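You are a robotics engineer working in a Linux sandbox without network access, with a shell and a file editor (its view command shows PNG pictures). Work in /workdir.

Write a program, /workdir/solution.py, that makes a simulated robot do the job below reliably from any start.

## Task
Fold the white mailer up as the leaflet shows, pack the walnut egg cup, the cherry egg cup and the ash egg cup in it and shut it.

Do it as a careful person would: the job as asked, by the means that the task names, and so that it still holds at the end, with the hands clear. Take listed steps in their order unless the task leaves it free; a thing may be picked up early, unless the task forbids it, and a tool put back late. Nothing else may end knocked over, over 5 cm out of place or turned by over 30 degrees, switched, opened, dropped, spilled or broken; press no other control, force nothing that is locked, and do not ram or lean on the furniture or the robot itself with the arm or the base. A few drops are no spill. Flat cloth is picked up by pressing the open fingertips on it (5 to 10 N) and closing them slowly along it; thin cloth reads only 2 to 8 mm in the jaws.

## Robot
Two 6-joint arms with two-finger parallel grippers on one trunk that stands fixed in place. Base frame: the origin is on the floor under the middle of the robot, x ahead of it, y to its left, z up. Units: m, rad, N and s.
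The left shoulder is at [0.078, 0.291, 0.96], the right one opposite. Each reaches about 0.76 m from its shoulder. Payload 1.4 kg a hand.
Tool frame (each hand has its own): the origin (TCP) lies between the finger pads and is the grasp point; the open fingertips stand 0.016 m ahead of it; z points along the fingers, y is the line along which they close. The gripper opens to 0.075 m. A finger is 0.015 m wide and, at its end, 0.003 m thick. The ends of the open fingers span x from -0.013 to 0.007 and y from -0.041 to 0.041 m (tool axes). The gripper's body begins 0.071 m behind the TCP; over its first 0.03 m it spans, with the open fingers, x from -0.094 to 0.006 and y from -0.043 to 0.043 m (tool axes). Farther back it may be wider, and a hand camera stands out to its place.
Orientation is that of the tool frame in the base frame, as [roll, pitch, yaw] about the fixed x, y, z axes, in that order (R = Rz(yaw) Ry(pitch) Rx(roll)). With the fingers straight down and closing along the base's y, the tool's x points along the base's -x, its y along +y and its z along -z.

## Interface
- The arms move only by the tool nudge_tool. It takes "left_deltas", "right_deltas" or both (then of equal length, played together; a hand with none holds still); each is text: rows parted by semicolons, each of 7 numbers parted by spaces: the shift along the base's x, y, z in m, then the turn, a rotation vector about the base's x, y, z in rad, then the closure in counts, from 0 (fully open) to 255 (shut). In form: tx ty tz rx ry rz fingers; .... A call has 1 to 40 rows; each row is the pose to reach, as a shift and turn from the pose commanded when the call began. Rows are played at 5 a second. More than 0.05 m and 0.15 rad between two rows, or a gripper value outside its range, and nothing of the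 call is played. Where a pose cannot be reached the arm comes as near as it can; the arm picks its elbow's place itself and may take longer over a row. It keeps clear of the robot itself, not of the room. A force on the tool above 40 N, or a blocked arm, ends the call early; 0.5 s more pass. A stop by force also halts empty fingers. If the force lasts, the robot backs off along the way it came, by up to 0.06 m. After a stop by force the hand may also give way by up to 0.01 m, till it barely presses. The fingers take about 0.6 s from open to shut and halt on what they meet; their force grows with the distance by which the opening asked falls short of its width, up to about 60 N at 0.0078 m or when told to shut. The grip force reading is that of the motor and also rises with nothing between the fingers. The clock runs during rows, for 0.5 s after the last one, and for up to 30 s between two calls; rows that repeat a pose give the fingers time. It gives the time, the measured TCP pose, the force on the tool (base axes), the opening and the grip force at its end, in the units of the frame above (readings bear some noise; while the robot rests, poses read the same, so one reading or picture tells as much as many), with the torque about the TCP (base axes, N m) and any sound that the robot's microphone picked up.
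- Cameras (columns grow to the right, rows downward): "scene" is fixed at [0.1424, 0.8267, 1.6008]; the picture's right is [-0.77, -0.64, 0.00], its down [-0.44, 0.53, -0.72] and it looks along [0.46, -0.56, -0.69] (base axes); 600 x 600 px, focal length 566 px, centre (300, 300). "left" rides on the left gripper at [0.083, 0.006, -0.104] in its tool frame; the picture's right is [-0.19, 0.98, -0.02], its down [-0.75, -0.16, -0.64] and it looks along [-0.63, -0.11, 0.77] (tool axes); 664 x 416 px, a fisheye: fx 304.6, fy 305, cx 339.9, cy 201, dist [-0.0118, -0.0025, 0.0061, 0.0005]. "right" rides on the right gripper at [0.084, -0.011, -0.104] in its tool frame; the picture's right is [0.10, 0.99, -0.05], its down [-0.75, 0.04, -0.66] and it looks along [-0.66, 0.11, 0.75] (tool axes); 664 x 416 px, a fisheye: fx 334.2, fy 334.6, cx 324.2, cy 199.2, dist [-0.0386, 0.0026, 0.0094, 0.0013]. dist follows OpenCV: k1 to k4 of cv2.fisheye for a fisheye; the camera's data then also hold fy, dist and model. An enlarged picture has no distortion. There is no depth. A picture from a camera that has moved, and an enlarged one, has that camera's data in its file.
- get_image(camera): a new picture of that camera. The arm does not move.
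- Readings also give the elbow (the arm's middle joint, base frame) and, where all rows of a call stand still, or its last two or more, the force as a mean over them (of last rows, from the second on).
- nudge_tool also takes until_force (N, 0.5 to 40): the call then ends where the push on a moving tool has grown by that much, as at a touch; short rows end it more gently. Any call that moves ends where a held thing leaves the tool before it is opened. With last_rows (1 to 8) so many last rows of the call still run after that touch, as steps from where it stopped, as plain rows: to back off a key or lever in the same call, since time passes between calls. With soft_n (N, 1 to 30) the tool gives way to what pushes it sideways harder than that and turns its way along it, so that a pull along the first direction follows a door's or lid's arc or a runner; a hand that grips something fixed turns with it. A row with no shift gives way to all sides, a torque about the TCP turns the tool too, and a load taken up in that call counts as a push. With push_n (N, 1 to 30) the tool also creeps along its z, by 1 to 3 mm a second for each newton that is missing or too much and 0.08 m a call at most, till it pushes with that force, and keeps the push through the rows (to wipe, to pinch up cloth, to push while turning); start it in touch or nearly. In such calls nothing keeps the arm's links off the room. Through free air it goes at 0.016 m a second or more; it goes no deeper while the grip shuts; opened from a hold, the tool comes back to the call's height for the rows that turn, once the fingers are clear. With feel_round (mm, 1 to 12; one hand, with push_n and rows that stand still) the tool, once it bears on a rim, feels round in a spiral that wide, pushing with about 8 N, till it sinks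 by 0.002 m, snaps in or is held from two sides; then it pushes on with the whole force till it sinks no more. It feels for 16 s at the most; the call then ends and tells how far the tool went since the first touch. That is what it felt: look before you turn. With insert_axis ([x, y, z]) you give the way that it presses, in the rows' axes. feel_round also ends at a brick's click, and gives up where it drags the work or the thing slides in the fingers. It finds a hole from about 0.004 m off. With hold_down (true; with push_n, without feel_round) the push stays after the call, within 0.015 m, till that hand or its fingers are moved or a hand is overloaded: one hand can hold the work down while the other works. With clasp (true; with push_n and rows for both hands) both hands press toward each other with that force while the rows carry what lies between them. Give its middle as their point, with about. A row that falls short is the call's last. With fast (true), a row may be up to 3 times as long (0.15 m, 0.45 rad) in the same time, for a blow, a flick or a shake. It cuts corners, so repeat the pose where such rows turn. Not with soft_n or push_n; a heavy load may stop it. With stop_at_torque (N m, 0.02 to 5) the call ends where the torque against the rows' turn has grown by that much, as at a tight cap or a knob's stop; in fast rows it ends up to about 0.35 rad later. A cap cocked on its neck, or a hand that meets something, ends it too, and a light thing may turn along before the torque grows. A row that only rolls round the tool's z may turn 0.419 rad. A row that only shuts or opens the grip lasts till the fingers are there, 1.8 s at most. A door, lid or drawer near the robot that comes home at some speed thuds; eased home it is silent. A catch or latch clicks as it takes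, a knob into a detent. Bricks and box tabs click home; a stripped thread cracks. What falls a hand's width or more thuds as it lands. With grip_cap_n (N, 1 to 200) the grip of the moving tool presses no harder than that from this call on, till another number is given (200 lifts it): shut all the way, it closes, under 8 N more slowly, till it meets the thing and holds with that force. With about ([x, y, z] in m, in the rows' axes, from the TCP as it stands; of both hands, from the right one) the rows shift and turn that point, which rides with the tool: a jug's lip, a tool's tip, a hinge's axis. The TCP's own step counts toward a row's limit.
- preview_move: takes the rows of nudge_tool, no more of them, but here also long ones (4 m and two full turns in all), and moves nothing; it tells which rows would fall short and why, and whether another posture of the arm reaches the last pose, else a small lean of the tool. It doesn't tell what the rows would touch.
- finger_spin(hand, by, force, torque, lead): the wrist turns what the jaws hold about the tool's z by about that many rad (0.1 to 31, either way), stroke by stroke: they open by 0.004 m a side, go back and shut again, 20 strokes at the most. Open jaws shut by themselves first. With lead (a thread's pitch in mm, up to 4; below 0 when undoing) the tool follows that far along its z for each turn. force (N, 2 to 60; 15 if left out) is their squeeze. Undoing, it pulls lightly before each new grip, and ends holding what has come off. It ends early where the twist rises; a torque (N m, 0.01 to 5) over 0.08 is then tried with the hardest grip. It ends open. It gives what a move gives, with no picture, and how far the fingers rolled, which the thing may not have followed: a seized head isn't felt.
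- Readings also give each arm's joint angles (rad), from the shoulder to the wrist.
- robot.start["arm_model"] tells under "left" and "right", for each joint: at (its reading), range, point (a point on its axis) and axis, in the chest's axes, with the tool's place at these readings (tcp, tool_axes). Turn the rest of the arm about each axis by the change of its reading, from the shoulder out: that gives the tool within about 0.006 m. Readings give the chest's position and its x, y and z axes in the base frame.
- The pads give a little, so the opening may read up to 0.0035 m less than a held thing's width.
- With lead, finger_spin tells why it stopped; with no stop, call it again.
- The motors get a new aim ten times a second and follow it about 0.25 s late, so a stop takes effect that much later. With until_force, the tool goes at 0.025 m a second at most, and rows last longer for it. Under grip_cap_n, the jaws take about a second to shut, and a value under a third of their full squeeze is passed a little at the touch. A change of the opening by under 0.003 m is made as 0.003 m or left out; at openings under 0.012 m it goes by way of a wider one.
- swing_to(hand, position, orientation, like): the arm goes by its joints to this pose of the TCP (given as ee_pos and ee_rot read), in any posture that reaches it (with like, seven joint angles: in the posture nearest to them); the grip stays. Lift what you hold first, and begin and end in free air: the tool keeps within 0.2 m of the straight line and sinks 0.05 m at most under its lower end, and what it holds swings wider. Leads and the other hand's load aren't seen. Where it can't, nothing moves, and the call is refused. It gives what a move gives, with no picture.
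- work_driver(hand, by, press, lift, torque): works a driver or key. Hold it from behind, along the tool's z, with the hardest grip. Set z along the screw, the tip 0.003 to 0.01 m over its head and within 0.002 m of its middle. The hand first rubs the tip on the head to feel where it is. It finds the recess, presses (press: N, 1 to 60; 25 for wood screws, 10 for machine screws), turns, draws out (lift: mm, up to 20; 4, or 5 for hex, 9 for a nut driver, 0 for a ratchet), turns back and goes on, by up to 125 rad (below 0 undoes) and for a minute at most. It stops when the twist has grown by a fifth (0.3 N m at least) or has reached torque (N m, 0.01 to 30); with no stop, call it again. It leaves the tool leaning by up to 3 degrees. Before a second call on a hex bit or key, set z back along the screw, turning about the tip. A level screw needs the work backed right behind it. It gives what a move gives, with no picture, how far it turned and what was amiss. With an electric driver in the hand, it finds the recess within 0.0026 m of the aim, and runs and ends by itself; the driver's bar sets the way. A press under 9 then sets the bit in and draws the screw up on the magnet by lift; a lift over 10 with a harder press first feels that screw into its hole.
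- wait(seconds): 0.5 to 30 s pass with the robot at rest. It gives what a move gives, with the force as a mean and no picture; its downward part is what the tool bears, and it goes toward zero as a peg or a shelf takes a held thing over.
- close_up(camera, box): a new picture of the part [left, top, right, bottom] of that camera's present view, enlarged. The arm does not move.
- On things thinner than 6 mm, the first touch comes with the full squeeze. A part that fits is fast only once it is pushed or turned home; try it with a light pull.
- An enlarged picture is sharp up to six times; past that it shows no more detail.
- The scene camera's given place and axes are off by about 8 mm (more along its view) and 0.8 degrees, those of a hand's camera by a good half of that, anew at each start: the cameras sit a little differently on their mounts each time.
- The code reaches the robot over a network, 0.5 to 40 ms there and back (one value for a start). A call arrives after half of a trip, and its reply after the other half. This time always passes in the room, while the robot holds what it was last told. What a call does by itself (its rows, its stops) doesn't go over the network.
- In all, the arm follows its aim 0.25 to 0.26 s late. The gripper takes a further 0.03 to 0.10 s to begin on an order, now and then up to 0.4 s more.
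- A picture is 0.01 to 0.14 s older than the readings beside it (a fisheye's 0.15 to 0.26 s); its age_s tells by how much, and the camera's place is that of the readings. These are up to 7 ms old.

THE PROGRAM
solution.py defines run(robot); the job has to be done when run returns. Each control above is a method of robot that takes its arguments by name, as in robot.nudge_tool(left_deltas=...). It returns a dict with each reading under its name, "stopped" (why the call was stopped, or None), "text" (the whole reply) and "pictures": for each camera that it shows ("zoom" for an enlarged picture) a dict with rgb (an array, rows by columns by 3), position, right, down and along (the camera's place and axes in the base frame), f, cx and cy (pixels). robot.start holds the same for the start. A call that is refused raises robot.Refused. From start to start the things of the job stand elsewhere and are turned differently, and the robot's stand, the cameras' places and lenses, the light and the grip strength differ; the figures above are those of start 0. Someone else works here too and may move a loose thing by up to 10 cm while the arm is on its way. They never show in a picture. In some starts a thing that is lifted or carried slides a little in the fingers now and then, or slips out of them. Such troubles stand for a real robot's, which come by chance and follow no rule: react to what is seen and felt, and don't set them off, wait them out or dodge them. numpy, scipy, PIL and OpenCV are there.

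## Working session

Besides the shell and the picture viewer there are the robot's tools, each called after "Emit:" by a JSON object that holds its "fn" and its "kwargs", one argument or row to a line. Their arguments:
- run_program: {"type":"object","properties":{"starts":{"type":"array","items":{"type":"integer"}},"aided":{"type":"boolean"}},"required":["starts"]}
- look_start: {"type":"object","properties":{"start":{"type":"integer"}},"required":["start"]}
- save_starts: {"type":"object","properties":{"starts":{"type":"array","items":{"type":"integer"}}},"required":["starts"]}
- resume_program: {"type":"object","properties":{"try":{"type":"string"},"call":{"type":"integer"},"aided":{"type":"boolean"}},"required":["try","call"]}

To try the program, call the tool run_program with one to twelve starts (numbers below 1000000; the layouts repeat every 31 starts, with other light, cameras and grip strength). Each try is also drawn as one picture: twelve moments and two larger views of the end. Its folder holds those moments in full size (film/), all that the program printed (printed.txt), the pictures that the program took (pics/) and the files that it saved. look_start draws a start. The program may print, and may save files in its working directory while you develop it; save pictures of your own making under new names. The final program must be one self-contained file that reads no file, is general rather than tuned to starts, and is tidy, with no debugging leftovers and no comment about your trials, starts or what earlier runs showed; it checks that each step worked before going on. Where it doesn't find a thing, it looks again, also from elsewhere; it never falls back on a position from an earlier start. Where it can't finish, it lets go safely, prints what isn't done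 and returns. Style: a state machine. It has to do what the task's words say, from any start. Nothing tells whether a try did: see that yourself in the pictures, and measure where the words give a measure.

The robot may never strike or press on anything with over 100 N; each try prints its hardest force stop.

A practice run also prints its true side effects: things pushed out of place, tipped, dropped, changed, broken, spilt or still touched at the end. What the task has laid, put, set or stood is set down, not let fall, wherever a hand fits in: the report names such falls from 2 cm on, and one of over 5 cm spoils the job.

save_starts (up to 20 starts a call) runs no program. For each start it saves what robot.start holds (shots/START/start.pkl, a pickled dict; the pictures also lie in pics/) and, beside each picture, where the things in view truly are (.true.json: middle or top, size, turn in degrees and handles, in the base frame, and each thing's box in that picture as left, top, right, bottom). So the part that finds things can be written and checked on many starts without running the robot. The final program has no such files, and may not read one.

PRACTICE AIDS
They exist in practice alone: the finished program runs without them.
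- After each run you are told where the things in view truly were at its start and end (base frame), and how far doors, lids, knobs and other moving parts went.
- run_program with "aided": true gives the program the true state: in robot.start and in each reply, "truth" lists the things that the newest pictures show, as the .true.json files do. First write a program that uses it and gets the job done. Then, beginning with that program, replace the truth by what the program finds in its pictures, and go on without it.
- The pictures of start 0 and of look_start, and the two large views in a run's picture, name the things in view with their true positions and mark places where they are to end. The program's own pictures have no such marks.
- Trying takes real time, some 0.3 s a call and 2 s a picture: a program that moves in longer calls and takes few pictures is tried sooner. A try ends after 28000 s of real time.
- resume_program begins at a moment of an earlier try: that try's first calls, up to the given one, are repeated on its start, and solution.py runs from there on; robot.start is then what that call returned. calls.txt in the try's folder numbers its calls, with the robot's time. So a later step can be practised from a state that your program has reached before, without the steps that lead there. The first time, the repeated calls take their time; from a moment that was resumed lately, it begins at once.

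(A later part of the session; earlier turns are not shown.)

```bash
cd /workdir && ls && wc -l src/*.py && cat src/70_job.py
```

```text
__pycache__
dev
dry.sh
dryall.sh
last.sh
log.py
log.sh
mk.sh
pics
res.sh
runs
shots
solution.py
src
start0
sum.sh
tmp
    94 src/10_geom.py
   131 src/20_chain.py
   167 src/30_mailer.py
   289 src/40_view.py
   119 src/45_bench.py
   365 src/50_rig.py
   235 src/60_hands.py
   156 src/65_moves.py
    97 src/68_tasks.py
   219 src/69_porter.py
   370 src/70_job.py
     2 src/90_run.py
  2244 total
# ---------------------------------------------------------------- the job

class Job(Porter):
    """A state machine: each state looks whether its step is done, else works at it once; it gives the next state."""
    STEPS = {"find_mailer": 3, "survey": 4, "clear_cups": 10, "fold_front": 8, "fold_back": 6, "fold_ears": 12,
             "fold_walls": 12, "fold_wings": 18, "fold_tuck": 8, "pack": 14, "shut": 5, "check_lid": 7, "leave": 3}
    CUP_SPOTS = np.array([(0, 12, CARD), (-51, -6, CARD), (51, -6, CARD)])

    def __init__(self, robot):
        super().__init__(robot)
        self.calibrated, self.tries = set(), Counter()

    def work(self, state="find_mailer"):
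        troubled = False
        while state != "done":
            self.tries[state] += 1
            if self.tries[state] > self.STEPS[state]:
                return self.give_up(state)
            try:
                if troubled:
                    self.recover()
                state, troubled = getattr(self, state)(), False
            except (Trouble, self.robot.Refused) as trouble:
                print(f"{state}: {trouble}")
                troubled = True
        print("The mailer is folded, packed and shut.")

    def free_hands(self, look=False):
        for side in list(self.holding)[::-1]:
            arm = self.arms[side]
            if arm.laden and arm.opening > 20:
                self.travel(side, self.posture(side, shifted(self.taken_from, 30 * Z), 0), 0)
                self.set_down(side, self.taken_from)
            arm.laden = False
            self.let_go(side)
        if look:
            self.locate("scene")
        for side in SIDES * 2:
            with contextlib.suppress(Trouble):
                self.park(side)

    def recover(self):
        self.doubt.update(dict.fromkeys(set().union(*self.rivals), 25))
        if self.bench:
            self.free_hands(look=not self.caution)
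        if not self.caution:
            self.inspect("right")
            self.search_cups()

    def give_up(self, state):
        with contextlib.suppress(Trouble, self.robot.Refused):
            if self.bench:
                self.free_hands()
        steps = list(self.STEPS)
        print("Not done:", ", ".join(step.replace("_", " ") for step in steps[steps.index(state):]))

    def work_frames(self):
        """Places between the arms, with the lid pointing away from the robot or a little to its left."""
        return [self.on_table(y, depth + more, yaw) for yaw, more in ((-90, 0), (-62, 25))
                for y in (40, 80, 0, 115, -40) for depth in (100, 84, 120)]

    def begin(self, task, gap=0, reach=48):
        self.make_room(self.work_frames(), task)
        return self.prepare(task, gap, reach)

    def find_mailer(self):
        self.belief = Belief()
        view = self.view("scene")
        self.mailer, self.album = Mailer(find_blank(view, range(680, 820, 30))[1]), []
        self.belief.put(self.mailer.frame)
        fit = self.fit("scene", view)
        self.bench = Bench([view], self.mailer.frame)
        self.free_hands()
        return "survey" if fit else "find_mailer"

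    def survey(self):
        for side in SIDES:
            if side not in self.calibrated:
                self.calibrate(side)
                self.calibrated.add(side)
        self.free_hands()
        self.look("scene")
        for view, camera in self.album:
            view.camera = self.mailer.frame @ camera
        self.bench, self.caution = Bench([view for view, _ in self.album], self.mailer.frame), 0
        self.search_cups()
        return "clear_cups"

    def calibrate_mount(self, side):
        """Finds the hand camera's true place from its own fingertips, seen against the blank."""
        arm = self.arms[side]
        tips = np.array([[6, s * (OPEN / 2 + 0.8), 16] for s in (-1, 1)])

        def worth(view, q):
            eye = view.camera[:3, 3]
            around = view.project(apply(arm.chain.forward(q)[0], tips))[:, None] + np.mgrid[-50:51:20, -50:51:20].reshape(2, -1).T
            return np.isfinite(cast(self.mailer.placements(), eye, view.rays(around.reshape(-1, 2))).min(0)).mean() \
                - 0.01 * np.linalg.norm(q - arm.q)

        for _ in range(4):
            self.vantage(side, apply(self.mailer.frame, 20 * Y), worth, (230, 330), 50)
            view = self.view(side)
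            pixels = [find_fingertip(view, p) for p in apply(arm.tool(), tips)]
            if all(p is not None for p in pixels):
                fit = least_squares(lambda d: (view.project(apply(arm.tool(), tips - d)) - pixels).ravel(), np.zeros(3))
                if np.abs(fit.fun).max() < 2.5 and np.linalg.norm(fit.x) < 32:
                    arm.mount = shifted(arm.mount, fit.x)
                    view.camera = arm.tool() @ arm.mount
                    return view
        raise Trouble(f"the {side} camera doesn't show the fingertips")

    def calibrate(self, side):
        arm = self.arms[side]
        self.park(OTHER[side])
        good = bool(self.fit(side, self.calibrate_mount(side)))

        def worth(view, q):
            spread = self.belief.expect(side, arm.chain.sensitivity(q), arm.chain.forward(q)[0][:3, 3])[1]
            return np.linalg.slogdet(spread)[1] + min(len(Outline(view, self.mailer).index), 330) / 15

        for _ in range(9):
            self.vantage(side, apply(self.mailer.frame, 20 * Y), worth, (200, 350))
            good += bool(self.look(side))
            if good == 5:
                return
        raise Trouble(f"the {side} camera doesn't show the mailer")

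    def clear_cups(self):
        """Sets the cups aside, where the hands won't meet them while they fold."""
        near = [index for index, foot in enumerate(self.cups) if -335 < foot[1] < 480]
        if not near:
            return "fold_front"
        index = min(near, key=lambda index: self.cups[index][1])
        spots = [self.on_table(y, depth)[:3, 3] for y in (-400, -485, 540) for depth in (70, 155, 240)]
        spots = [spot for spot in spots if self.bench.clearance(spot) > 70
                 and all(np.linalg.norm(spot - foot) > 78 for foot in self.cups if foot is not self.cups[index])]
        self.move_cup(index, sorted(spots, key=lambda spot: np.linalg.norm(spot - self.cups[index])), 20)
        return "clear_cups"

    def fold_front(self):
        angle, side = self.mailer.angles["front"], "right"
        if angle > 84 - max(self.tries["fold_front"] - 4, 0):
            return "fold_back"
        yaw = np.degrees(np.arctan2(-self.bench.inward[0], self.bench.inward[1]))
        frames = [self.on_table(y, depth, yaw) for y in range(-100, 400, 15) for depth in (88, 80, 96)]
        frames.sort(key=lambda frame: abs(frame[1, 3] - self.mailer.frame[1, 3]) / 20
                    - min(self.leeway(Mailer(frame)), 35) + abs(self.bench.depth(frame[:3, 3]) - 88))
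        tasks = [self.fork_task(side)] * int(angle < 30) + [self.front_task(side)]
        self.make_room(frames[:30], *tasks)
        keys = self.prepare(tasks[0])
        if angle < 30:
            self.intend({"front": 56}, 24)
            self.follow(side, keys)
        else:
            self.intend({"front": 86}, 12)
            self.expect({f"{end} front ear": -15 for end in SIDES}, 10)
            self.follow(side, keys)
            self.move(side, keys[-1].way._replace(force=-8 * Z))
            self.wait(20)
            self.follow(side, keys[:3:-1])
        self.inspect(side)
        return "fold_front"

    def fold_back(self):
        side, helper = "right", "left"
        if self.mailer.angles["back"] > 66:
            return "fold_ears"
        taking, swinging = self.back_tasks(side)
        frames = [self.on_table(y, depth, yaw) for yaw in (-110, -100, -120) for depth in (55, 75, 35)
                  for y in sorted(range(10, 260, 40), key=lambda y: abs(y - self.mailer.frame[1, 3]))]
        self.make_room(frames, taking, swinging)
        keys = self.prepare(taking, 36, 60)
        _, _, press = self.arrange(swinging._replace(options=self.holding[side][:1]))
        if not press:
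            raise Trouble("no hand can hold the blank down")
        held = self.arms[helper].aimed()
        self.move(helper, self.rolling(helper, held, taking.roll))
        self.follow(side, keys[:6])
        self.play({helper: self.arms[helper].rows([Way(held)]), side: self.arms[side].rows([keys[6].way])})
        self.intend({"back": 12, "lid": 4, side + " wing": 14}, 5)
        self.hold(helper, swinging.brace, press)
        self.expect({"back": 77}, 25)
        self.expect({"lid": -20, side + " wing": -5}, 9)
        self.follow(side, keys[7:12])
        self.wait(15)
        self.follow(side, keys[12:13])
        self.inspect(side)
        return "fold_back"

    def fold_ears(self):
        for side, wall in itertools.product(SIDES, ("front", "back")):
            name = f"{side} {wall} ear"
            if self.mailer.angles[name] < 80:
                keys = self.begin(self.ear_task(side, wall), 0, 70)
                self.intend({name: 90}, 36)
                self.follow(side, keys)
                self.wait(10)
                self.follow(side, keys[:3:-1])
                self.inspect(side, "back")
                return "fold_ears"
        return "fold_walls"

    def fold_walls(self):
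        if len(self.seated) == 2:
            return "fold_wings"
        side = "left" if "right" in self.seated else "right"
        outer, top, inner = (self.mailer.angles[name] for name in side_wall(side))
        if outer > 78 and top + inner > 160:
            self.tries[side + " wall"] += 1
            (self.press_wall if self.tries[side + " wall"] % 2 else self.pinch_wall)(side)
        elif self.seated or 85 < self.mailer.angles["front"] < 95:
            self.wipe_wall(side)
        else:
            self.set_front(OTHER[side])
            return "fold_walls"
        if self.heard.count("click") >= 2:
            self.seated.add(side)
            self.expect(self.locked(), LOCKED)
            self.rivals = []
        self.inspect(side, "front", "back")
        return "fold_walls"

    def set_front(self, side):
        keys = self.begin(self.upright_task(side, 92), 36)
        self.intend({"front": 88}, 6)
        self.follow(side, keys)
        self.wait(10)
        self.inspect(side)

    def wipe_wall(self, side):
        task, helper = self.wall_task(side, not self.seated), OTHER[side]
        keys = self.begin(task, 24, 80)
        held, push = self.arms[helper].aimed(), self.arms[helper].push
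        self.heard, self.tries[side + " wall"] = "", 0
        self.rivals = [{}, side_wall(side, 50, 40, 45)]
        self.intend(side_wall(side), 12)
        self.doubt[side + " top"] = 1
        self.follow(side, keys[:2])
        self.move(helper, self.rolling(helper, held, task.roll))
        self.follow(side, keys[2:4])
        self.move(helper, Way(held), Way(held, force=push))
        self.follow(side, keys[4:])
        self.rock_wall(side)

    def pinch_wall(self, side):
        self.follow(side, self.begin(self.straddle_task(side), 24, 80))
        self.rock_wall(side)

    def rock_wall(self, side):
        """The jaws close gently on the doubled wall and rock it inward, which leads the tabs into their slots."""
        tool = self.arms[side].tool()
        for gap in (12, 8.5):
            self.move(side, *[Way(tool, gap)] * 4)
        self.move(side, *[Way(tool)] * 4, grip_cap_n=5)
        self.park(OTHER[side])
        tool = self.arms[side].tool()
        for tilt in (4, 8, 12, 0, 12, 0):
            rocked = about(apply(tool, TIP), turn(self.mailer.frame[:3, 1], -SIGN[side] * tilt))
            self.move(side, Way(rocked @ tool, force=-4 * Z))
        self.belief.loosen(8, 2)

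    def press_wall(self, side):
        keys = self.begin(self.seat_task(side), 0, 10)
        self.follow(side, keys + keys[1::-1])

    def fold_wings(self):
        for side in SIDES:
            name = side + " wing"
            if self.mailer.angles[name] < 42:
                self.twist(side, self.wing_task(side), name)
            elif self.mailer.angles[name] < 86:
                self.tries[name] += 1
                keys = self.begin(self.squeeze_task(side, min(148 + 6 * self.tries[name], 166)), 0, 50)
                self.intend({name: 92}, 14)
                self.follow(side, keys[:6])
                self.wait(10)
                self.follow(side, keys[6:-1])
                self.inspect(side, "lid")
            else:
                continue
            return "fold_wings"
        return "fold_tuck"

    def twist(self, side, task, name):
        keys = self.begin(task, 32)
        self.intend({"lid": keys[-1].mailer.angles["lid"]}, 12)
        self.intend({name: 58}, 22)
        self.follow(side, keys[:-2])
        self.wait(5)
        self.follow(side, keys[-2:-1])
        self.inspect(side)

    def fold_tuck(self):
        if self.mailer.angles["tuck"] > 50:
            return "pack"
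        self.twist("right", self.tuck_task("right"), "tuck")
        return "fold_tuck"

    def pack(self):
        if len(self.packed) == 3:
            return "shut"
        if not self.packed:
            self.make_room(self.work_frames(), self.shut_task("left"))
        index = max(range(len(self.cups)), key=lambda index: self.cups[index][1])
        spot = max(self.CUP_SPOTS, key=lambda spot: min([45] + [np.linalg.norm(spot - foot) for foot in self.packed]))
        self.move_cup(index, [apply(self.mailer.frame, spot)], 72)
        return "pack"

    def shut(self):
        side, tuck = "left", self.mailer.angles["tuck"]
        if self.mailer.angles["lid"] > 70:
            return "check_lid"
        keys = self.begin(self.shut_task(side), OPEN, 45)
        self.follow(side, keys[:7])
        self.expect({"lid": -5}, 10)
        self.park(OTHER[side])
        self.intend({"lid": 50, "tuck": 118}, 10)
        self.follow(side, keys[7:9])
        if self.locate(side) and self.mailer.angles["lid"] < 25:
            self.holding[side] = None, 0, 60
            raise Trouble("the lid slid out of the jaws")
        self.expect({"lid": 40, "tuck": tuck}, 25)
        self.press_lid(side, keys[9:])
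        return "check_lid"

    def press_lid(self, side, keys):
        self.follow(side, keys)
        self.wait(15)
        tool, gap = self.arms[side].tool(), self.arms[side].gap
        self.move(side, Way(tool, gap), Way(shifted(tool, 70 * Z), gap))

    def check_lid(self):
        side, shut = "left", dict.fromkeys(moving("lid"), 90)
        if not any(self.looks_shut(side, shut) for _ in range(2)):
            self.rivals = [shut]
            self.expect(shut | {"tuck": 65}, 10)
            self.expect({"lid": 15}, 28)
            self.inspect(side)
            return "fold_wings"
        if self.mailer.angles["lid"] > 89 - 2 * self.tries["check_lid"]:
            return "leave"
        self.press_lid(side, self.begin(self.lid_task(side)))
        return "check_lid"

    def looks_shut(self, side, shut):
        """Whether a shut box fits a view from above, with plain card where the cups would show."""
        top = level(np.mgrid[-70:71:7, -42:43:7].reshape(2, -1).T, WALL)

        def worth(view, q):
            rise = unit(apply(invert(self.mailer.frame), view.camera[:3, 3]) - top.mean(0))
            return 2 * view.shows(apply(self.mailer.frame, top * [1.4, 1.5, 1])).mean() - abs(rise[2] - 0.8) - 0.2 * rise[1]

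        self.vantage(side, apply(self.mailer.frame, top.mean(0)), worth, (250, 350))
        mailer, view, self.rivals = self.mailer, self.view(side), []
        self.expect(shut, LOCKED)
        self.doubt["lid"] = 5
        if self.fit(side, view, TOUCHED):
            points = apply(self.mailer.frame, top)
            dark, pale = np.percentile(view.sample(view.pale, view.project(points))[view.shows(points)], [4, 85])
            if dark > 0.6 * pale and self.mailer.angles["lid"] > 70:
                return True
        self.mailer = self.mailer.folded(mailer.angles)
        return False

    def leave(self):
        for side in SIDES:
            self.park(side)
        return "done"
```

```bash
cd /workdir && cat dev/t.py && cat dev/short.py && cat dev/full.py && cat mk.sh && cat dev/dry_more.py
```

```text
def experiment(g):
    global G; G = g
    keys = g.begin(g.shut_task("left"), OPEN, 30); say(g.holding); last = 0
    for i in (4, 5, 6, 7, 8, 9, 11, 13, 15, 17, 19):
        k = keys[i]
        if i == 9: g.park("right"); tell(g, "parked " + ang(g, "lid", "tuck"), "left")
        g.move("left", *(k.way for k in keys[last:i + 1]), grip_cap_n=8); last = i + 1; tell(g, f"k{i} {k.mailer.angles['lid']:.0f},{k.mailer.angles['tuck']:.0f} " + ang(g, "lid", "tuck"), "left")
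        if i in (8, 11):
            g.intend({n: k.mailer.angles[n] for n in ("lid", "tuck")}, 7); g.locate("left")
        if i < 12 and g.robot.truth["tuck flap"]["now"] < 90: return
    g.wait(15); g.let_go("left"); g.work("check_lid")
Job.STEPS = {k: min(v, n) for (k, v), n in zip(Job.STEPS.items(), (3, 3, 7, 6, 4, 8, 9, 12, 5, 8, 4, 5, 3))}
#!/bin/bash
# ./mk.sh dev/eN.py [runs/X/state_N.pkl]  -> solution.py with the debug harness
cd /workdir; cat src/*.py dev/dbg.py "$1" > solution.py
if [ -n "$2" ]; then python3 -c "
import sys,base64,zlib,re
f=sys.argv[1]; print('RESUME = (%s, %r)'%(re.search(r'state_(\d+)',f)[1],base64.b64encode(zlib.compress(open(f,'rb').read())).decode()))" $2 >> solution.py; else echo "RESUME = None" >> solution.py; fi
python3 -m py_compile solution.py

if not RESUME:
    _t = json.load(open(sorted(__import__("glob").glob(f"/workdir/shots/{START}/pics/*scene*.true.json"))[0]))
    _t = _t if isinstance(_t, list) else _t["things"]
    WORLD = [np.array(t["centre"]) * 1000 for t in _t if t["name"].endswith("cup")]
else:
    WORLD = list(pickle.loads(zlib.decompress(base64.b64decode(RESUME[1])))["rest"]["cups"])
def find_cups(views, bench, low, high):
    return [(0.8, level(c, bench.height)) for c in WORLD if views[0].shows(level(c, bench.height + 42)[None])[0]]
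_reply = Fake.reply
def reply(s):
    r = _reply(s)
    if "G" in globals():
        for n, a in G.arms.items():
            p = a.aimed()[:3, 3]
            if a.gap > 1: HELD.pop(n, None)
            elif n not in HELD:
                for i, c in enumerate(WORLD):
                    if np.linalg.norm((p - c)[:2]) < 10 and p[2] < G.mailer.frame[2, 3] + 40: HELD[n] = i
            if n in HELD: WORLD[HELD[n]] = p.copy(); r[n + "_opening"] = 0.039
    return r
HELD = {}
Fake.reply = reply
def get_image(s, camera):
    r = s.reply()
    if camera == "scene" and G.state == "find_mailer": r["pictures"] = s.start["pictures"]
    return r
Fake.get_image = get_image
_st = Job.press_wall
def seat(self, side): _st(self, side); self.heard += "click click"
Job.press_wall = seat
_B = {}
def bench(b, views, frame):
    if not _B:
        _bench(b, views, frame)
        if START == "11": b.point, b.inward = np.array([264., 0, b.height]), unit([1, 0.03, 0])
        if START == "12": b.point, b.inward = np.array([255., 0, b.height]), unit([1, -0.03, 0])
        _B.update(b.__dict__)
    b.__dict__.update(_B)
Bench.__init__ = bench
Job.recover = lambda s: (_ for _ in ()).throw(Stop())
_view, _V = Rig.view, []
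def view(s, camera, picture=None):
    v = _view(s, camera, picture)
    if camera == "scene" and s.state == "find_mailer":
        _V.append(v.balls); v.balls = _V[0]
    return v
Rig.view = view
```

```bash
cd /workdir && cat src/50_rig.py src/60_hands.py
```

```text
# ---------------------------------------------------------------- the robot

class Trouble(Exception):
    """A step did not work out."""


Way = namedtuple("Way", "pose gap force pace", defaults=(0.0, (0, 0, 0), 8.0))
TOUCHED = (3, 1.5), (12, 6), (45, 12)


class Belief:
    """A Kalman filter over the arms' errors, the scene camera's error and the mailer's place (x, y, z, yaw)."""
    PARTS = {"left": slice(0, 54), "right": slice(54, 108), "scene": slice(108, 114), "mailer": slice(114, 118)}
    PASSING = np.array([0.004, 0.002, 0.002, 0.004, 0.004, 0.004])

    def __init__(self):
        def twists(shift, angle):
            return [shift] * 3 + [angle] * 3
        arm = [0.044] * 6 + list(self.PASSING) + twists(5.5, 0.011) + twists(1.1, 0.005) * 5 + twists(1.5, 0.006)
        self.mean = np.zeros(118)
        self.cover = np.diag(np.square(arm * 2 + twists(18, 0.014) + [60, 60, 60, 0.06]))

    def __getitem__(self, part):
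        return self.mean[self.PARTS[part]]

    def frame(self):
        return pose(self["mailer"][:3], rotvec(Z * self["mailer"][3]))

    def put(self, frame):
        self["mailer"][:] = [*frame[:3, 3], np.arctan2(frame[1, 0], frame[0, 0])]

    def loosen(self, shift, degrees):
        part = self.PARTS["mailer"]
        self.cover[part, part] += np.diag([shift, shift, 0, np.radians(degrees)]) ** 2

    def travelled(self, side, distance):
        """An arm's passing errors are forgotten as its joints move."""
        index = self.PARTS[side].start + np.arange(6, 12)
        kept = np.exp(-distance / 0.3)
        self.mean[index] *= kept
        self.cover[index] *= kept
        self.cover[:, index] *= kept
        self.cover[index, index] += (1 - kept ** 2) * self.PASSING ** 2

    def expect(self, camera, sensitivity, pivot, held=False):
        """How the state moves a camera against the mailer, and the spread of that motion."""
        model = np.zeros((6, len(self.mean)))
        model[:, self.PARTS[camera]] = sensitivity
        model[:, self.PARTS["mailer"]] = -lever(np.eye(3), self["mailer"][:3], pivot)[:, [0, 1, 2, 5]]
        rocking = lever(np.eye(3), self["mailer"][:3], pivot) * [0.5, 0.5, 0.5, 0.004, 0.004, 0.002]
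        rocking[:, 2:5] *= 4 if held else 1
        return model, model @ self.cover @ model.T + rocking @ rocking.T

    def update(self, model, spread, step, cover):
        gain = self.cover @ model.T @ np.linalg.inv(spread)
        self.mean += gain @ step
        self.cover -= gain @ (spread - cover) @ gain.T
        self.cover = (self.cover + self.cover.T) / 2


class Arm:
    """One arm's readings, its last command and its calibrated kinematics."""
    STIFFNESS = np.array([80, 80, 80, 10, 10, 10]) * 1000.0
    FRICTION = np.array([0.0025, 0.0055, 0.004, 0.0035, 0.004, 0.004])

    def __init__(self, start, side):
        self.side = side
        self.nominal = self.chain = Chain(start, side)
        self.take(start)
        self.mount = invert(self.read) @ View(start["pictures"][side]).given
        self.sent, self.aim, self.seen_at = self.read, self.q, self.q
        self.sag, self.drag, self.push = np.zeros(6), np.zeros(6), np.zeros(3)
        self.gap, self.lost, self.laden = OPEN, False, False

    def take(self, reply):
        turned = Rotation.from_euler("xyz", reply[self.side + "_ee_rot"]).as_matrix()
        self.read = pose(np.array(reply[self.side + "_ee_pos"]) * 1000, turned)
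        self.joints = list(reply[self.side + "_joint angles"])
        self.q = np.array(self.joints)[Chain.JOINTS]
        self.opening = reply[self.side + "_opening"] * 1000
        self.force = np.array(reply[self.side + "_contact_force"])

    def lose_track(self, pushing):
        """A call was cut short: the command is guessed from where the arm stands."""
        self.aim, self.push, self.lost = self.q, self.push * pushing, True
        self.sent = self.nominal.forward(self.q + self.give(self.q, self.push))[0]

    def tool(self):
        return self.chain.forward(self.q)[0]

    def aimed(self):
        return self.chain.forward(self.aim)[0]

    def astray(self):
        return np.linalg.norm(apply(self.tool(), TIP) - apply(self.aimed(), TIP))

    def balls(self, q=None, gap=None):
        """Balls that cover the arm and a cup in its jaws."""
        q, gap = (self.q, self.opening) if q is None else (q, gap)
        balls = self.chain.balls(q, gap)
        return np.vstack([balls, CUP_BALLS + [*apply(self.chain.forward(q)[0], PAD) - CUP_GRIP * Z, 0]]) if self.laden else balls

    def give(self, q, push):
        """How far the soft joints yield while the fingertips push with a force."""
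        tool, jacobian, _ = self.chain.forward(q)
        return jacobian.T @ np.r_[push, np.cross(tool[:3, :3] @ TIP, push)] / self.STIFFNESS

    def rows(self, ways, each=0):
        """Joint angles, gap and fingertip force, five times a second, on straight lines through the ways."""
        rows, q, last, gap, push = [], self.aim, self.aimed(), self.gap, self.push
        for way in ways:
            step, more = difference(way.pose, last), np.array(way.force) - push
            size = np.linalg.norm(step[:3]) + 3 * np.linalg.norm(more)
            count = each or int(np.ceil(max(size / way.pace, np.linalg.norm(step[3:]) / min(0.1, way.pace / 70), 1)))
            for k in range(1, count + 1):
                q, miss = self.chain.inverse(moved(last, step * k / count), q)
                if miss > 6:
                    raise Trouble(f"the {self.side} arm can't reach")
                rows.append((q, way.gap, push + more * k / count))
            rows += rows[-1:] * (4 if gap and not way.gap else 0)
            last, gap, push = way.pose, way.gap, np.array(way.force, float)
        return rows

    def order(self, rows):
        """The rows as text, allowing for the joints' give, friction and sag."""
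        lines, origin, last = [], self.sent, self.sent
        for q, self.gap, self.push in rows:
            load = self.give(q, self.push)
            self.drag = np.clip(self.drag + (q - self.aim) / 2, -self.FRICTION, self.FRICTION)
            self.aim = q
            step = difference(self.nominal.forward(np.clip(q + load + self.drag + self.sag, *self.chain.limits.T))[0], last)
            last = moved(last, step / max(1, np.linalg.norm(step[:3]) / 49, np.linalg.norm(step[3:]) / 0.145))
            step = difference(last, origin) * [0.001, 0.001, 0.001, 1, 1, 1]
            lines.append(" ".join(f"{v:.5f}" for v in step) + f" {int(round(255 * (1 - self.gap / OPEN)))}")
        self.sent = last
        return ";".join(lines)


class Rig:
    """Moves the arms, takes pictures and keeps track of the mailer."""

    def __init__(self, robot):
        self.robot = robot
        self.arms = {side: Arm(robot.start, side) for side in SIDES}
        self.belief = Belief()
        self.mailer = None
        self.doubt, self.rivals = dict.fromkeys(NAMES[1:], 0.3), []
        self.bench, self.cups, self.packed, self.album = None, [], [], []
        self.heard = ""
        self.first_pictures = robot.start["pictures"]
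        self.random = np.random.default_rng(1)
        self.holding, self.seated = {}, set()
        self.caution = 45.0

    def play(self, rows, **options):
        """Plays rows for one or both arms; tells whether they all ran. Card that slides out of the jaws doesn't end them."""
        count, first = max(map(len, rows.values())), 0
        while first < count:
            orders = {side + "_deltas": self.arms[side].order((part + part[-1:] * count)[first:min(first + 40, count)])
                      for side, part in rows.items()}
            reply = self.note(self.robot.nudge_tool(**orders, **options))
            for side in rows:
                if reply["stopped"] or side + " hand out of reach" in reply["text"]:
                    self.arms[side].lose_track(pushing=not reply["stopped"])
            slid = re.search(r"row (\d+).*held thing left", reply["text"])
            if slid and not any(arm.laden for arm in self.arms.values()):
                first += int(slid[1])
            elif reply["stopped"] or "hand out of reach" in reply["text"]:
                return False
            else:
                first += 40
        return True

    def note(self, reply):
        self.heard += reply["text"]
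        for arm in self.arms.values():
            arm.take(reply)
        return reply

    def wait(self, seconds):
        self.note(self.robot.wait(seconds=seconds))

    def regain_track(self, side):
        """In free air: commands an absolute pose, so that the arm's command is known again."""
        arm = self.arms[side]
        try:
            self.note(self.robot.swing_to(hand=side, position=list(arm.sent[:3, 3] / 1000), like=arm.joints,
                                          orientation=list(Rotation.from_matrix(arm.sent[:3, :3]).as_euler("xyz"))))
            arm.lost = False
        except self.robot.Refused:
            pass

    def move(self, side, *ways, **options):
        return self.play({side: self.arms[side].rows(ways)}, **options)

    def settle(self, side, within=2.2):
        """In free air: learns the arm's sag until it rests where it is aimed."""
        arm = self.arms[side]
        for _ in range(2):
            if arm.astray() < within:
                break
            arm.sag = np.clip(arm.sag + 0.8 * (arm.aim - arm.q), -0.04, 0.04)
            self.play({side: [(arm.aim, arm.gap, arm.push)]})

    def view(self, camera, picture=None):
        """A new picture, with the camera put where it is believed to be."""
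        view = View(picture or self.robot.get_image(camera=camera)["pictures"][camera])
        if camera == "scene":
            where = moved(view.given, self.belief["scene"])
        else:
            arm = self.arms[camera]
            self.belief.travelled(camera, np.linalg.norm(arm.q - arm.seen_at))
            arm.seen_at = arm.q
            self.recalibrate()
            where = arm.tool() @ arm.mount
        view.put(where, np.vstack([self.cup_balls()] + [arm.balls() + [0, 0, 0, 0.6 * self.caution * (side != camera)]
                                                        for side, arm in self.arms.items()]))
        return view

    def recalibrate(self):
        for side, arm in self.arms.items():
            arm.chain = arm.nominal.adjusted(self.belief[side].reshape(9, 6))

    def fit(self, camera, view, slides=((0, 0), (12, 6), (45, 12))):
        """Finds the mailer in a view and learns from it; gives the fit, or None. It may have slid as slides say."""
        if camera == "scene":
            pivot, sensitivity = view.camera[:3, 3], np.eye(6)
        else:
            arm = self.arms[camera]
            pivot, sensitivity = arm.tool()[:3, 3], arm.chain.sensitivity(arm.q)
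        tries = []
        self.expect(self.locked(), LOCKED)
        for slide, rival in itertools.product(slides, [{}] + self.rivals):
            belief = copy.deepcopy(self.belief)
            belief.loosen(*slide)
            model, spread = belief.expect(camera, sensitivity, pivot, bool(self.holding))
            fit = Fit(copy.copy(view), self.mailer.folded(rival), pivot, spread, self.doubt)
            if fit.solve():
                belief.update(model, spread, fit.step, fit.cover[:6, :6])
                tries.append((fit.evidence - 1.5 * slide[1], fit, belief, slide))
            if rival == ([{}] + self.rivals)[-1] and any(entry[1].found.mean() > 0.84 for entry in tries):
                break
        if not tries:
            return None
        _, fit, self.belief, slide = max(tries, key=lambda entry: entry[0])
        self.recalibrate()
        view.camera = self.belief.frame() @ invert(fit.mailer.frame) @ fit.view.camera
        self.mailer = Mailer(self.belief.frame(), fit.mailer.angles)
        if self.caution:
            self.album = self.album * (slide[0] < 20) + [(view, invert(self.mailer.frame) @ view.camera)]
        else:
            self.bench.height = self.mailer.frame[2, 3]
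        self.doubt = dict(zip(NAMES[1:], np.maximum(np.degrees(np.sqrt(np.diag(fit.cover)[6:])), 0.3)))
        return fit

    def look(self, camera):
        return self.fit(camera, self.view(camera))

    def locked(self):
        """The creases that finished side walls hold fast."""
        angles = {"front": 90.0, "back": 90.0} if len(self.seated) == 2 else {}
        for side in self.seated:
            angles |= side_wall(side) | {side + " front ear": 90.0, side + " back ear": 90.0}
        return angles

    def loose(self, name):
        return not (self.mailer.lies(name) or name in self.locked() or self.mailer.angles["lid"] > 80)

    def locate(self, camera):
        """Looks where the mailer is now that it has been touched."""
        self.doubt = {name: np.hypot(doubt, 1.5 if self.loose(name) else 0.2) for name, doubt in self.doubt.items()}
        view = self.view(camera, self.enlarged() if camera == "scene" else None)
        return self.fit(camera, view, TOUCHED)

    def enlarged(self):
        """The part of the scene camera's picture that should show the mailer."""
        view, middle = View(self.first_pictures["scene"]), apply(self.mailer.frame, [0, 50, 30])
        view.camera = moved(view.given, self.belief["scene"])
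        half = view.focal[0] * 290 / np.linalg.norm(middle - view.camera[:3, 3])
        centre = np.clip(view.project(middle), half, len(view.rgb) - half)
        return self.robot.close_up(camera="scene", box=[int(v) for v in (*(centre - half), *(centre + half))])["pictures"]["zoom"]

    def expect(self, angles, doubt):
        self.mailer = self.mailer.folded(angles)
        self.doubt.update(dict.fromkeys(angles, doubt))

    def intend(self, angles, doubt):
        """Notes how the next motion should leave some creases; that it leaves them alone is a rival guess."""
        self.rivals = [{name: self.mailer.angles[name] for name in angles} | rival for rival in self.rivals or [{}]]
        self.expect(angles, doubt)

    def rests_at(self, frame, shift, degrees):
        """The mailer has been moved along the table to about this frame."""
        self.belief.put(pose([*frame[:2, 3], self.mailer.frame[2, 3]], frame[:3, :3]))
        self.belief.loosen(shift, degrees)
        self.mailer = Mailer(self.belief.frame(), self.mailer.angles)

    def elbow_room(self, balls):
        """How far an arm stays from the robot's platform."""
        return (np.linalg.norm(np.maximum(balls[:, [0, 2]] - PLATFORM, 0), axis=1) - balls[:, 3]).min()

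    def room(self, balls):
        """How far an arm stays from the table, the robot's platform and the things around."""
        body = balls[balls[:, 3] > 9]
        gap = (body[:, 2] - body[:, 3]).min() - self.mailer.frame[2, 3]
        return min(gap, self.elbow_room(balls), self.bench.gap(balls) - self.caution, ball_gap(balls, self.cup_balls()))

    def cup_balls(self):
        """Balls round the cups; none once all are safe in the mailer."""
        feet = self.cups + [apply(self.mailer.frame, foot) for foot in self.packed if len(self.packed) < 3]
< truncated lines 311-316 >
...[side]].balls()

        def clearance(q):
            balls = arm.balls(q, max(gap, arm.gap, arm.opening))
            return min(self.room(balls), (balls[:, 2] - balls[:, 3]).min() - self.mailer.frame[2, 3] - 5,
                       ball_gap(balls, other) - 8, self.mailer.gap(balls))

        def line(a, b):
            count = int(np.ceil(max(np.abs(b - a) @ [17, 15, 13, 9, 7, 5] / 1.4, np.abs(b - a).max() / 0.1, 1)))
            return [a + (b - a) * (k + 1) / count for k in range(count)]

        @functools.cache
        def lifted(end, height, outward):
            q = (arm.aim, goal)[end]
            tool = arm.chain.forward(q)[0]
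            back = np.interp(tool[0, 3], [250, 550], [0, 0.6]) * max(height, outward)
            return arm.chain.inverse(shifted(tool, [-back, -SIGN[side] * outward, height]), q, 0.05)[0]

        need = min(22, clearance(arm.aim) - 2, clearance(goal) - 2)
        if arm.laden:
            with contextlib.suppress(Trouble):
                rows = arm.rows([Way(arm.chain.forward(goal)[0], gap, pace=22)])
                if all(clearance(row[0]) > need for row in rows):
                    return rows
        detours = sorted(itertools.product((0, 50, 110, 180), (0, 80, 180), repeat=2), key=sum)
        for least, (a, b, c, d) in itertools.product((need, min(need, 9), min(need - 3, 2)), detours):
            stops = [arm.aim, lifted(0, a, b), lifted(1, c, d), goal]
            path = [q for p, n in zip(stops, stops[1:]) if n is goal or np.abs(n - p).max() > 1e-3 for q in line(p, n)]
            if all(clearance(q) > least for q in path[2::4] + path):
                return [(q, gap, np.zeros(3)) for q in path]
        raise Trouble(f"no free way for the {side} arm")

    def travel(self, side, goal, gap):
        for _ in range(2):
            if self.play({side: self.route(side, goal, gap)}):
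                if self.arms[side].lost or self.arms[side].astray() > 9:
                    self.regain_track(side)
                return
        raise Trouble(f"the {side} arm was stopped on its way")

    def posture(self, side, tool, margin=0.06):
        """Joint angles for a tool pose, well inside the arm's range, or None."""
        arm = self.arms[side]
        near = arm.nominal.guess(tool)
        if np.abs(near - np.clip(near, *arm.chain.limits.T)).max() > 0.2:
            return None
        q, miss = arm.chain.inverse(tool, near, margin)
        return q if miss < 0.5 and q[2] > 0.62 else None


# ---------------------------------------------------------------- what the hands can do

Key = namedtuple("Key", "way mailer touching")
Plan = namedtuple("Plan", "margin option q swept")
Task = namedtuple("Task", "side motion options brace holds roll during", defaults=(None, (), 0, slice(None)))
Team = namedtuple("Team", "margin work held")


def leaning(toward, degrees, camera):
    """Tool axes with the fingers down, the hand leaning toward one side and its camera on another."""
    return turn(np.cross(Z, unit(toward)), degrees) @ axes(-Z, camera)


def attitude(side, toward, lean, camera):
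    """The same in the mailer's axes, for either side: bearings count from outward (0) by the front (90)."""
    outward, sense = X * SIGN[side], -SIGN[side]
    return leaning(turn(Z, sense * toward) @ outward, lean, turn(Z, sense * camera) @ outward)


def tip_at(point, r, tip=TIP):
    return pose(point - r @ tip, r)


def withdrawn(key, distance):
    return key._replace(way=Way(key.way.pose @ pose(-distance * Z), key.way.gap, pace=15))


def moving(crease):
    return [name for name, carried in zip(NAMES, CARRIED[crease]) if carried]


def backed(mailer, name, spot, r, finger=0):
    """The shut hand (axes r), or one finger of it, with its tip behind a spot of a panel and just touching it."""
    placed = mailer.placement(name)
    tool = tip_at(apply(placed, [spot[0], spot[1], 0]), r)
    skin = np.where(FINGER_SKIN * Y * finger < 0, 0, FINGER_SKIN)
    skin = apply(invert(placed) @ tool, skin)
    under = panel_at(skin)
    return shifted(tool, -skin[under == NAMES.index(name), 2].max(initial=0) * placed[:3, 2])


def caged(mailer, name, spot, r, slack=0.0):
    """The jaws round a folded crease: one fingertip on a spot of the flap, the other finger behind its parent."""
    parent = PANELS[name].parent
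    across = r[:, 1] @ mailer.placement(parent)[:3, 2]
    tool = backed(mailer, name, spot, r, np.sign(across))
    face = apply(invert(mailer.placement(parent)) @ tool, FINGER_SKIN * [1, 0, 1])
    over = (panel_at(face) == NAMES.index(parent)) | (FINGER_SKIN[:, 2] == TIP[2])
    gap = np.clip(face[over, 2].max() / abs(across) + slack, 0, OPEN)
    return Key(Way(tool @ pose(-np.sign(across) * gap / 2 * Y), gap, pace=5), mailer, moving(parent))


class Hands(Rig):
    """Plans motions for one or both hands, holds the mailer and moves it about."""
    ENOUGH, TIGHT = 8.0, -3.0

    def rate(self, side, keys, option=None):
        """How much room an arm has all through a motion; None if it can't make it."""
        arm, margin, swept, first = self.arms[side], 99.0, [], None
        for way, mailer, touching in keys:
            q = self.posture(side, way.pose)
            if q is None:
                return None
            loaded = q + arm.give(q, np.array(way.force, float))
            if (loaded < arm.chain.limits[:, 0]).any() or (loaded > arm.chain.limits[:, 1]).any():
                return None
            first = q if first is None else first
            balls = arm.chain.balls(q, way.gap)
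            margin = min(margin, self.room(balls) - 4, mailer.gap(balls, touching))
            margin = min(margin, self.elbow_room(arm.nominal.balls(loaded, way.gap)))
            if way.force[2] < -3:
                margin = min(margin, self.bench.depth(apply(way.pose, TIP)) - 3)
            sunk = balls[balls[:, 2] < self.mailer.frame[2, 3] - 3]
            margin = (-self.bench.depth(sunk) - sunk[:, 3] - 5).min(initial=margin)
            swept.append(balls)
            if margin < self.TIGHT:
                return None
        return Plan(margin, option, first, np.array(swept))

    def plans(self, side, motion, options, others=None, count=1):
        """The first options under which a motion has room enough, else the roomiest."""
        found = []
        for option in options:
            plan = self.rate(side, motion(*option), option)
            if plan and others is not None:
                plan = plan._replace(margin=min(plan.margin, ball_gap(np.vstack(plan.swept), others) - 10))
            found += [plan] if plan else []
            if sum(p.margin >= self.ENOUGH for p in found) >= count:
                break
        return sorted(found, key=lambda p: -min(p.margin, self.ENOUGH))[:count]

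    def park(self, side):
        """Takes a hand aside, where its arm hides least of the mailer from the scene camera."""
        self.let_go(side)
        arm, view = self.arms[side], View(self.first_pictures["scene"])

        def shown(q):
            view.put(view.given, arm.chain.balls(q, OPEN))
            return view.shows(place(self.mailer.placements(), EDGE_PANEL, EDGE_POINT)).mean().round(1)

        spots = [np.array([x, -SIGN[side] * 550, 1000]) for x in ((240, 80) if side == "left" else (240,))]
        q = max((self.posture(side, pose(spot, axes(-Z, arm.chain.points[0] - spot)), 0) for spot in spots), key=shown)
        if np.abs(q - arm.q).max() > 0.1:
            self.travel(side, q, arm.gap)

    def vantage(self, side, target, worth, ranges=(190, 330), count=25):
        """Takes a hand to where worth(view, q) is highest among random views of a target."""
        self.let_go(side)
        arm, found = self.arms[side], []
        other = self.arms[OTHER[side]].balls()
        view, home = View(self.first_pictures[side]), (arm.chain.points[0] - target) * [1, 1, 0]
        for _ in range(2500):
            lean, roll = self.random.normal(0, 75, 2)
            r = leaning(turn(Z, lean) @ home, self.random.uniform(0, 60), turn(Z, roll) @ home)
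            sight = r @ arm.mount[:3, :3] @ unit([self.random.uniform(-0.4, 0.4), self.random.uniform(-0.35, 0), 1])
            tool = tip_at(target - self.random.uniform(*ranges) * sight, r, arm.mount[:3, 3])
            q = self.posture(side, tool) if tool[2, 3] > self.mailer.frame[2, 3] + 75 + self.caution else None
            if q is None:
                continue
            balls = arm.chain.balls(q, OPEN)
            if min(self.room(balls), min(self.mailer.gap(balls), ball_gap(balls, other) - 10) - self.caution) > 15:
                view.put(tool @ arm.mount, np.vstack([balls, other]))
                found.append((worth(view, q), q))
                if len(found) == count:
                    break
        if not found:
            raise Trouble(f"the {side} hand finds no place to look from")
        self.travel(side, max(found, key=lambda entry: entry[0])[1], OPEN)

    def inspect(self, side, *names):
        """Lets go and looks at the mailer from where its place and some creases show best."""
        arm, names = self.arms[side], [name for name in set(names).union(*self.rivals) if not name.endswith(("top", "inner"))]

        def worth(view, q):
            pivot = arm.chain.forward(q)[0][:3, 3]
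            fit = Fit(view, self.mailer, pivot, np.diag([25] * 3 + [0.0004] * 3), self.doubt)
            edges = Outline(view, self.mailer)
            jacobian = fit.jacobian(edges) * (np.where(edges.free, 0.6, 0.3) * np.minimum(edges.facing / 0.45, 1) ** 3)[:, None]
            doubt = np.degrees(np.sqrt(np.diag(np.linalg.inv(jacobian.T @ jacobian + fit.prior))[5:]))
            return (min(edges.free.sum(), 300) / 100 - sum(np.log(0.6 + doubt[NAMES.index(name)]) for name in names)
                    - 0.15 * np.linalg.norm(q - arm.q))

        for attempt, clear in enumerate((0.83, 0.78, 0.74, 0.7, 0.6)):
            self.doubt.update({name: max(self.doubt[name], min(4 * attempt, 9)) for name in NAMES[1:] if self.loose(name)})
            self.doubt.update({name: max(self.doubt[name], 4) for name in names})
            self.vantage(side, apply(self.mailer.frame, [0, 20, 40]), worth, (250, 370))
            fit = self.locate(side)
            known = self.mailer.angles["lid"] > 80 or all(self.doubt[name] < 2.5 + attempt for name in names)
            if fit and fit.found.mean() > clear and known:
                self.rivals = []
                return
            if not fit:
                self.park(OTHER[side])
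                self.locate("scene")
        raise Trouble("the mailer doesn't look as it should")

    def follow(self, side, keys):
        if not self.move(side, *(key.way for key in keys)):
            raise Trouble(f"the {side} hand was stopped")

    def approach(self, side, q, gap):
        """Takes a hand to the start of a motion and makes sure that the mailer is still where it was."""
        frame = self.mailer.frame
        self.travel(side, q, gap)
        self.settle(side)
        if not any(self.locate(camera) for camera in (side, OTHER[side], "scene")):
            raise Trouble("the mailer isn't to be seen where it was")
        if np.linalg.norm(difference(self.mailer.frame, frame) * [1, 1, 1, 150, 150, 150]) > 25:
            raise Trouble("the mailer has moved")

    def hold(self, side, brace, plan):
        self.let_go(side)
        self.approach(side, plan.q, brace(side, *plan.option)[0].way.gap)
        keys = brace(side, *plan.option)
        self.holding[side] = plan.option, keys[0].way.gap, 48
        self.follow(side, keys)
        self.expect({name: min(a, 90) for name, a in keys[-1].mailer.angles.items() if a != self.mailer.angles[name]}, 3)

    def let_go(self, side):
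        """A hand that is at the card eases off, opens and draws back."""
        if side in self.holding:
            arm, (_, gap, reach) = self.arms[side], self.holding.pop(side)
            tool, gap = arm.tool(), max(gap, arm.gap)
            outs = [shifted(tool, share * reach * unit(up * Z - tool[:3, 2])) for share in (1, 0.6) for up in (0, 0.7, 3)]
            out = next((out for out in outs if self.posture(side, out, 0.01) is not None), tool)
            self.move(side, *(Way(tool, width) for width in np.linspace(arm.gap, gap, 3)),
                      Way(shifted(tool, 0.3 * (out - tool)[:3, 3]), gap), Way(out, gap, pace=15), grip_cap_n=200)

    def rolling(self, side, tool, degrees):
        """Where a holding hand goes to lift the other hand's side of the mailer."""
        return Way(self.mailer.rolled(OTHER[side], degrees).frame @ invert(self.mailer.frame) @ tool)

    def arrange(self, task):
        """The roomiest plans for a task's working and holding hand."""
        helper, best = OTHER[task.side], Team(-99, None, None)
        kept = self.holding.get(helper, [None])[0]
        for work in self.plans(task.side, task.motion, task.options, count=3 if task.brace else 1):
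            if not task.brace:
                return Team(work.margin, work, None)
            states = [key.mailer for key in task.motion(*work.option)[task.during]]

            def holding(*option):
                keys = task.brace(helper, *option)
                way, mailer, touching = keys[-1]
                mine = {name: a for name, a in mailer.angles.items() if a != self.mailer.angles[name]}
                keys += [Key(self.rolling(helper, way.pose, task.roll), mailer.rolled(task.side, task.roll), touching)]
                return keys + [Key(way, mailer.folded(state.angles | mine), touching) for state in states[::-2]]

            holds = sorted(task.holds, key=lambda option: option != kept)
            for held in self.plans(helper, holding, holds, np.vstack(work.swept[task.during])):
                if min(work.margin, held.margin) > best.margin:
                    best = Team(min(work.margin, held.margin), work, held)
            if best.margin >= min(self.ENOUGH, work.margin):
                break
        return best

    def prepare(self, task, gap=0, reach=48):
        """One hand takes hold, the other goes to its start; gives its keys. It will let go by gap and draw back by reach."""
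        side, helper = task.side, OTHER[task.side]
        margin, work, held = self.arrange(task)
        if margin < self.TIGHT:
            raise Trouble("the arms have no room")
        self.let_go(side)
        if not held:
            if helper in self.holding or ball_gap(self.arms[helper].balls(), np.vstack(work.swept)) < 40:
                self.park(helper)
        elif self.holding.get(helper, [None])[0] != held.option:
            if ball_gap(self.arms[side].balls(), np.vstack(held.swept)) < 40:
                self.park(side)
            self.hold(helper, task.brace, held)
        self.approach(side, work.q, task.motion(*work.option)[0].way.gap)
        self.holding[side] = work.option, gap, reach
        return task.motion(*work.option)
```

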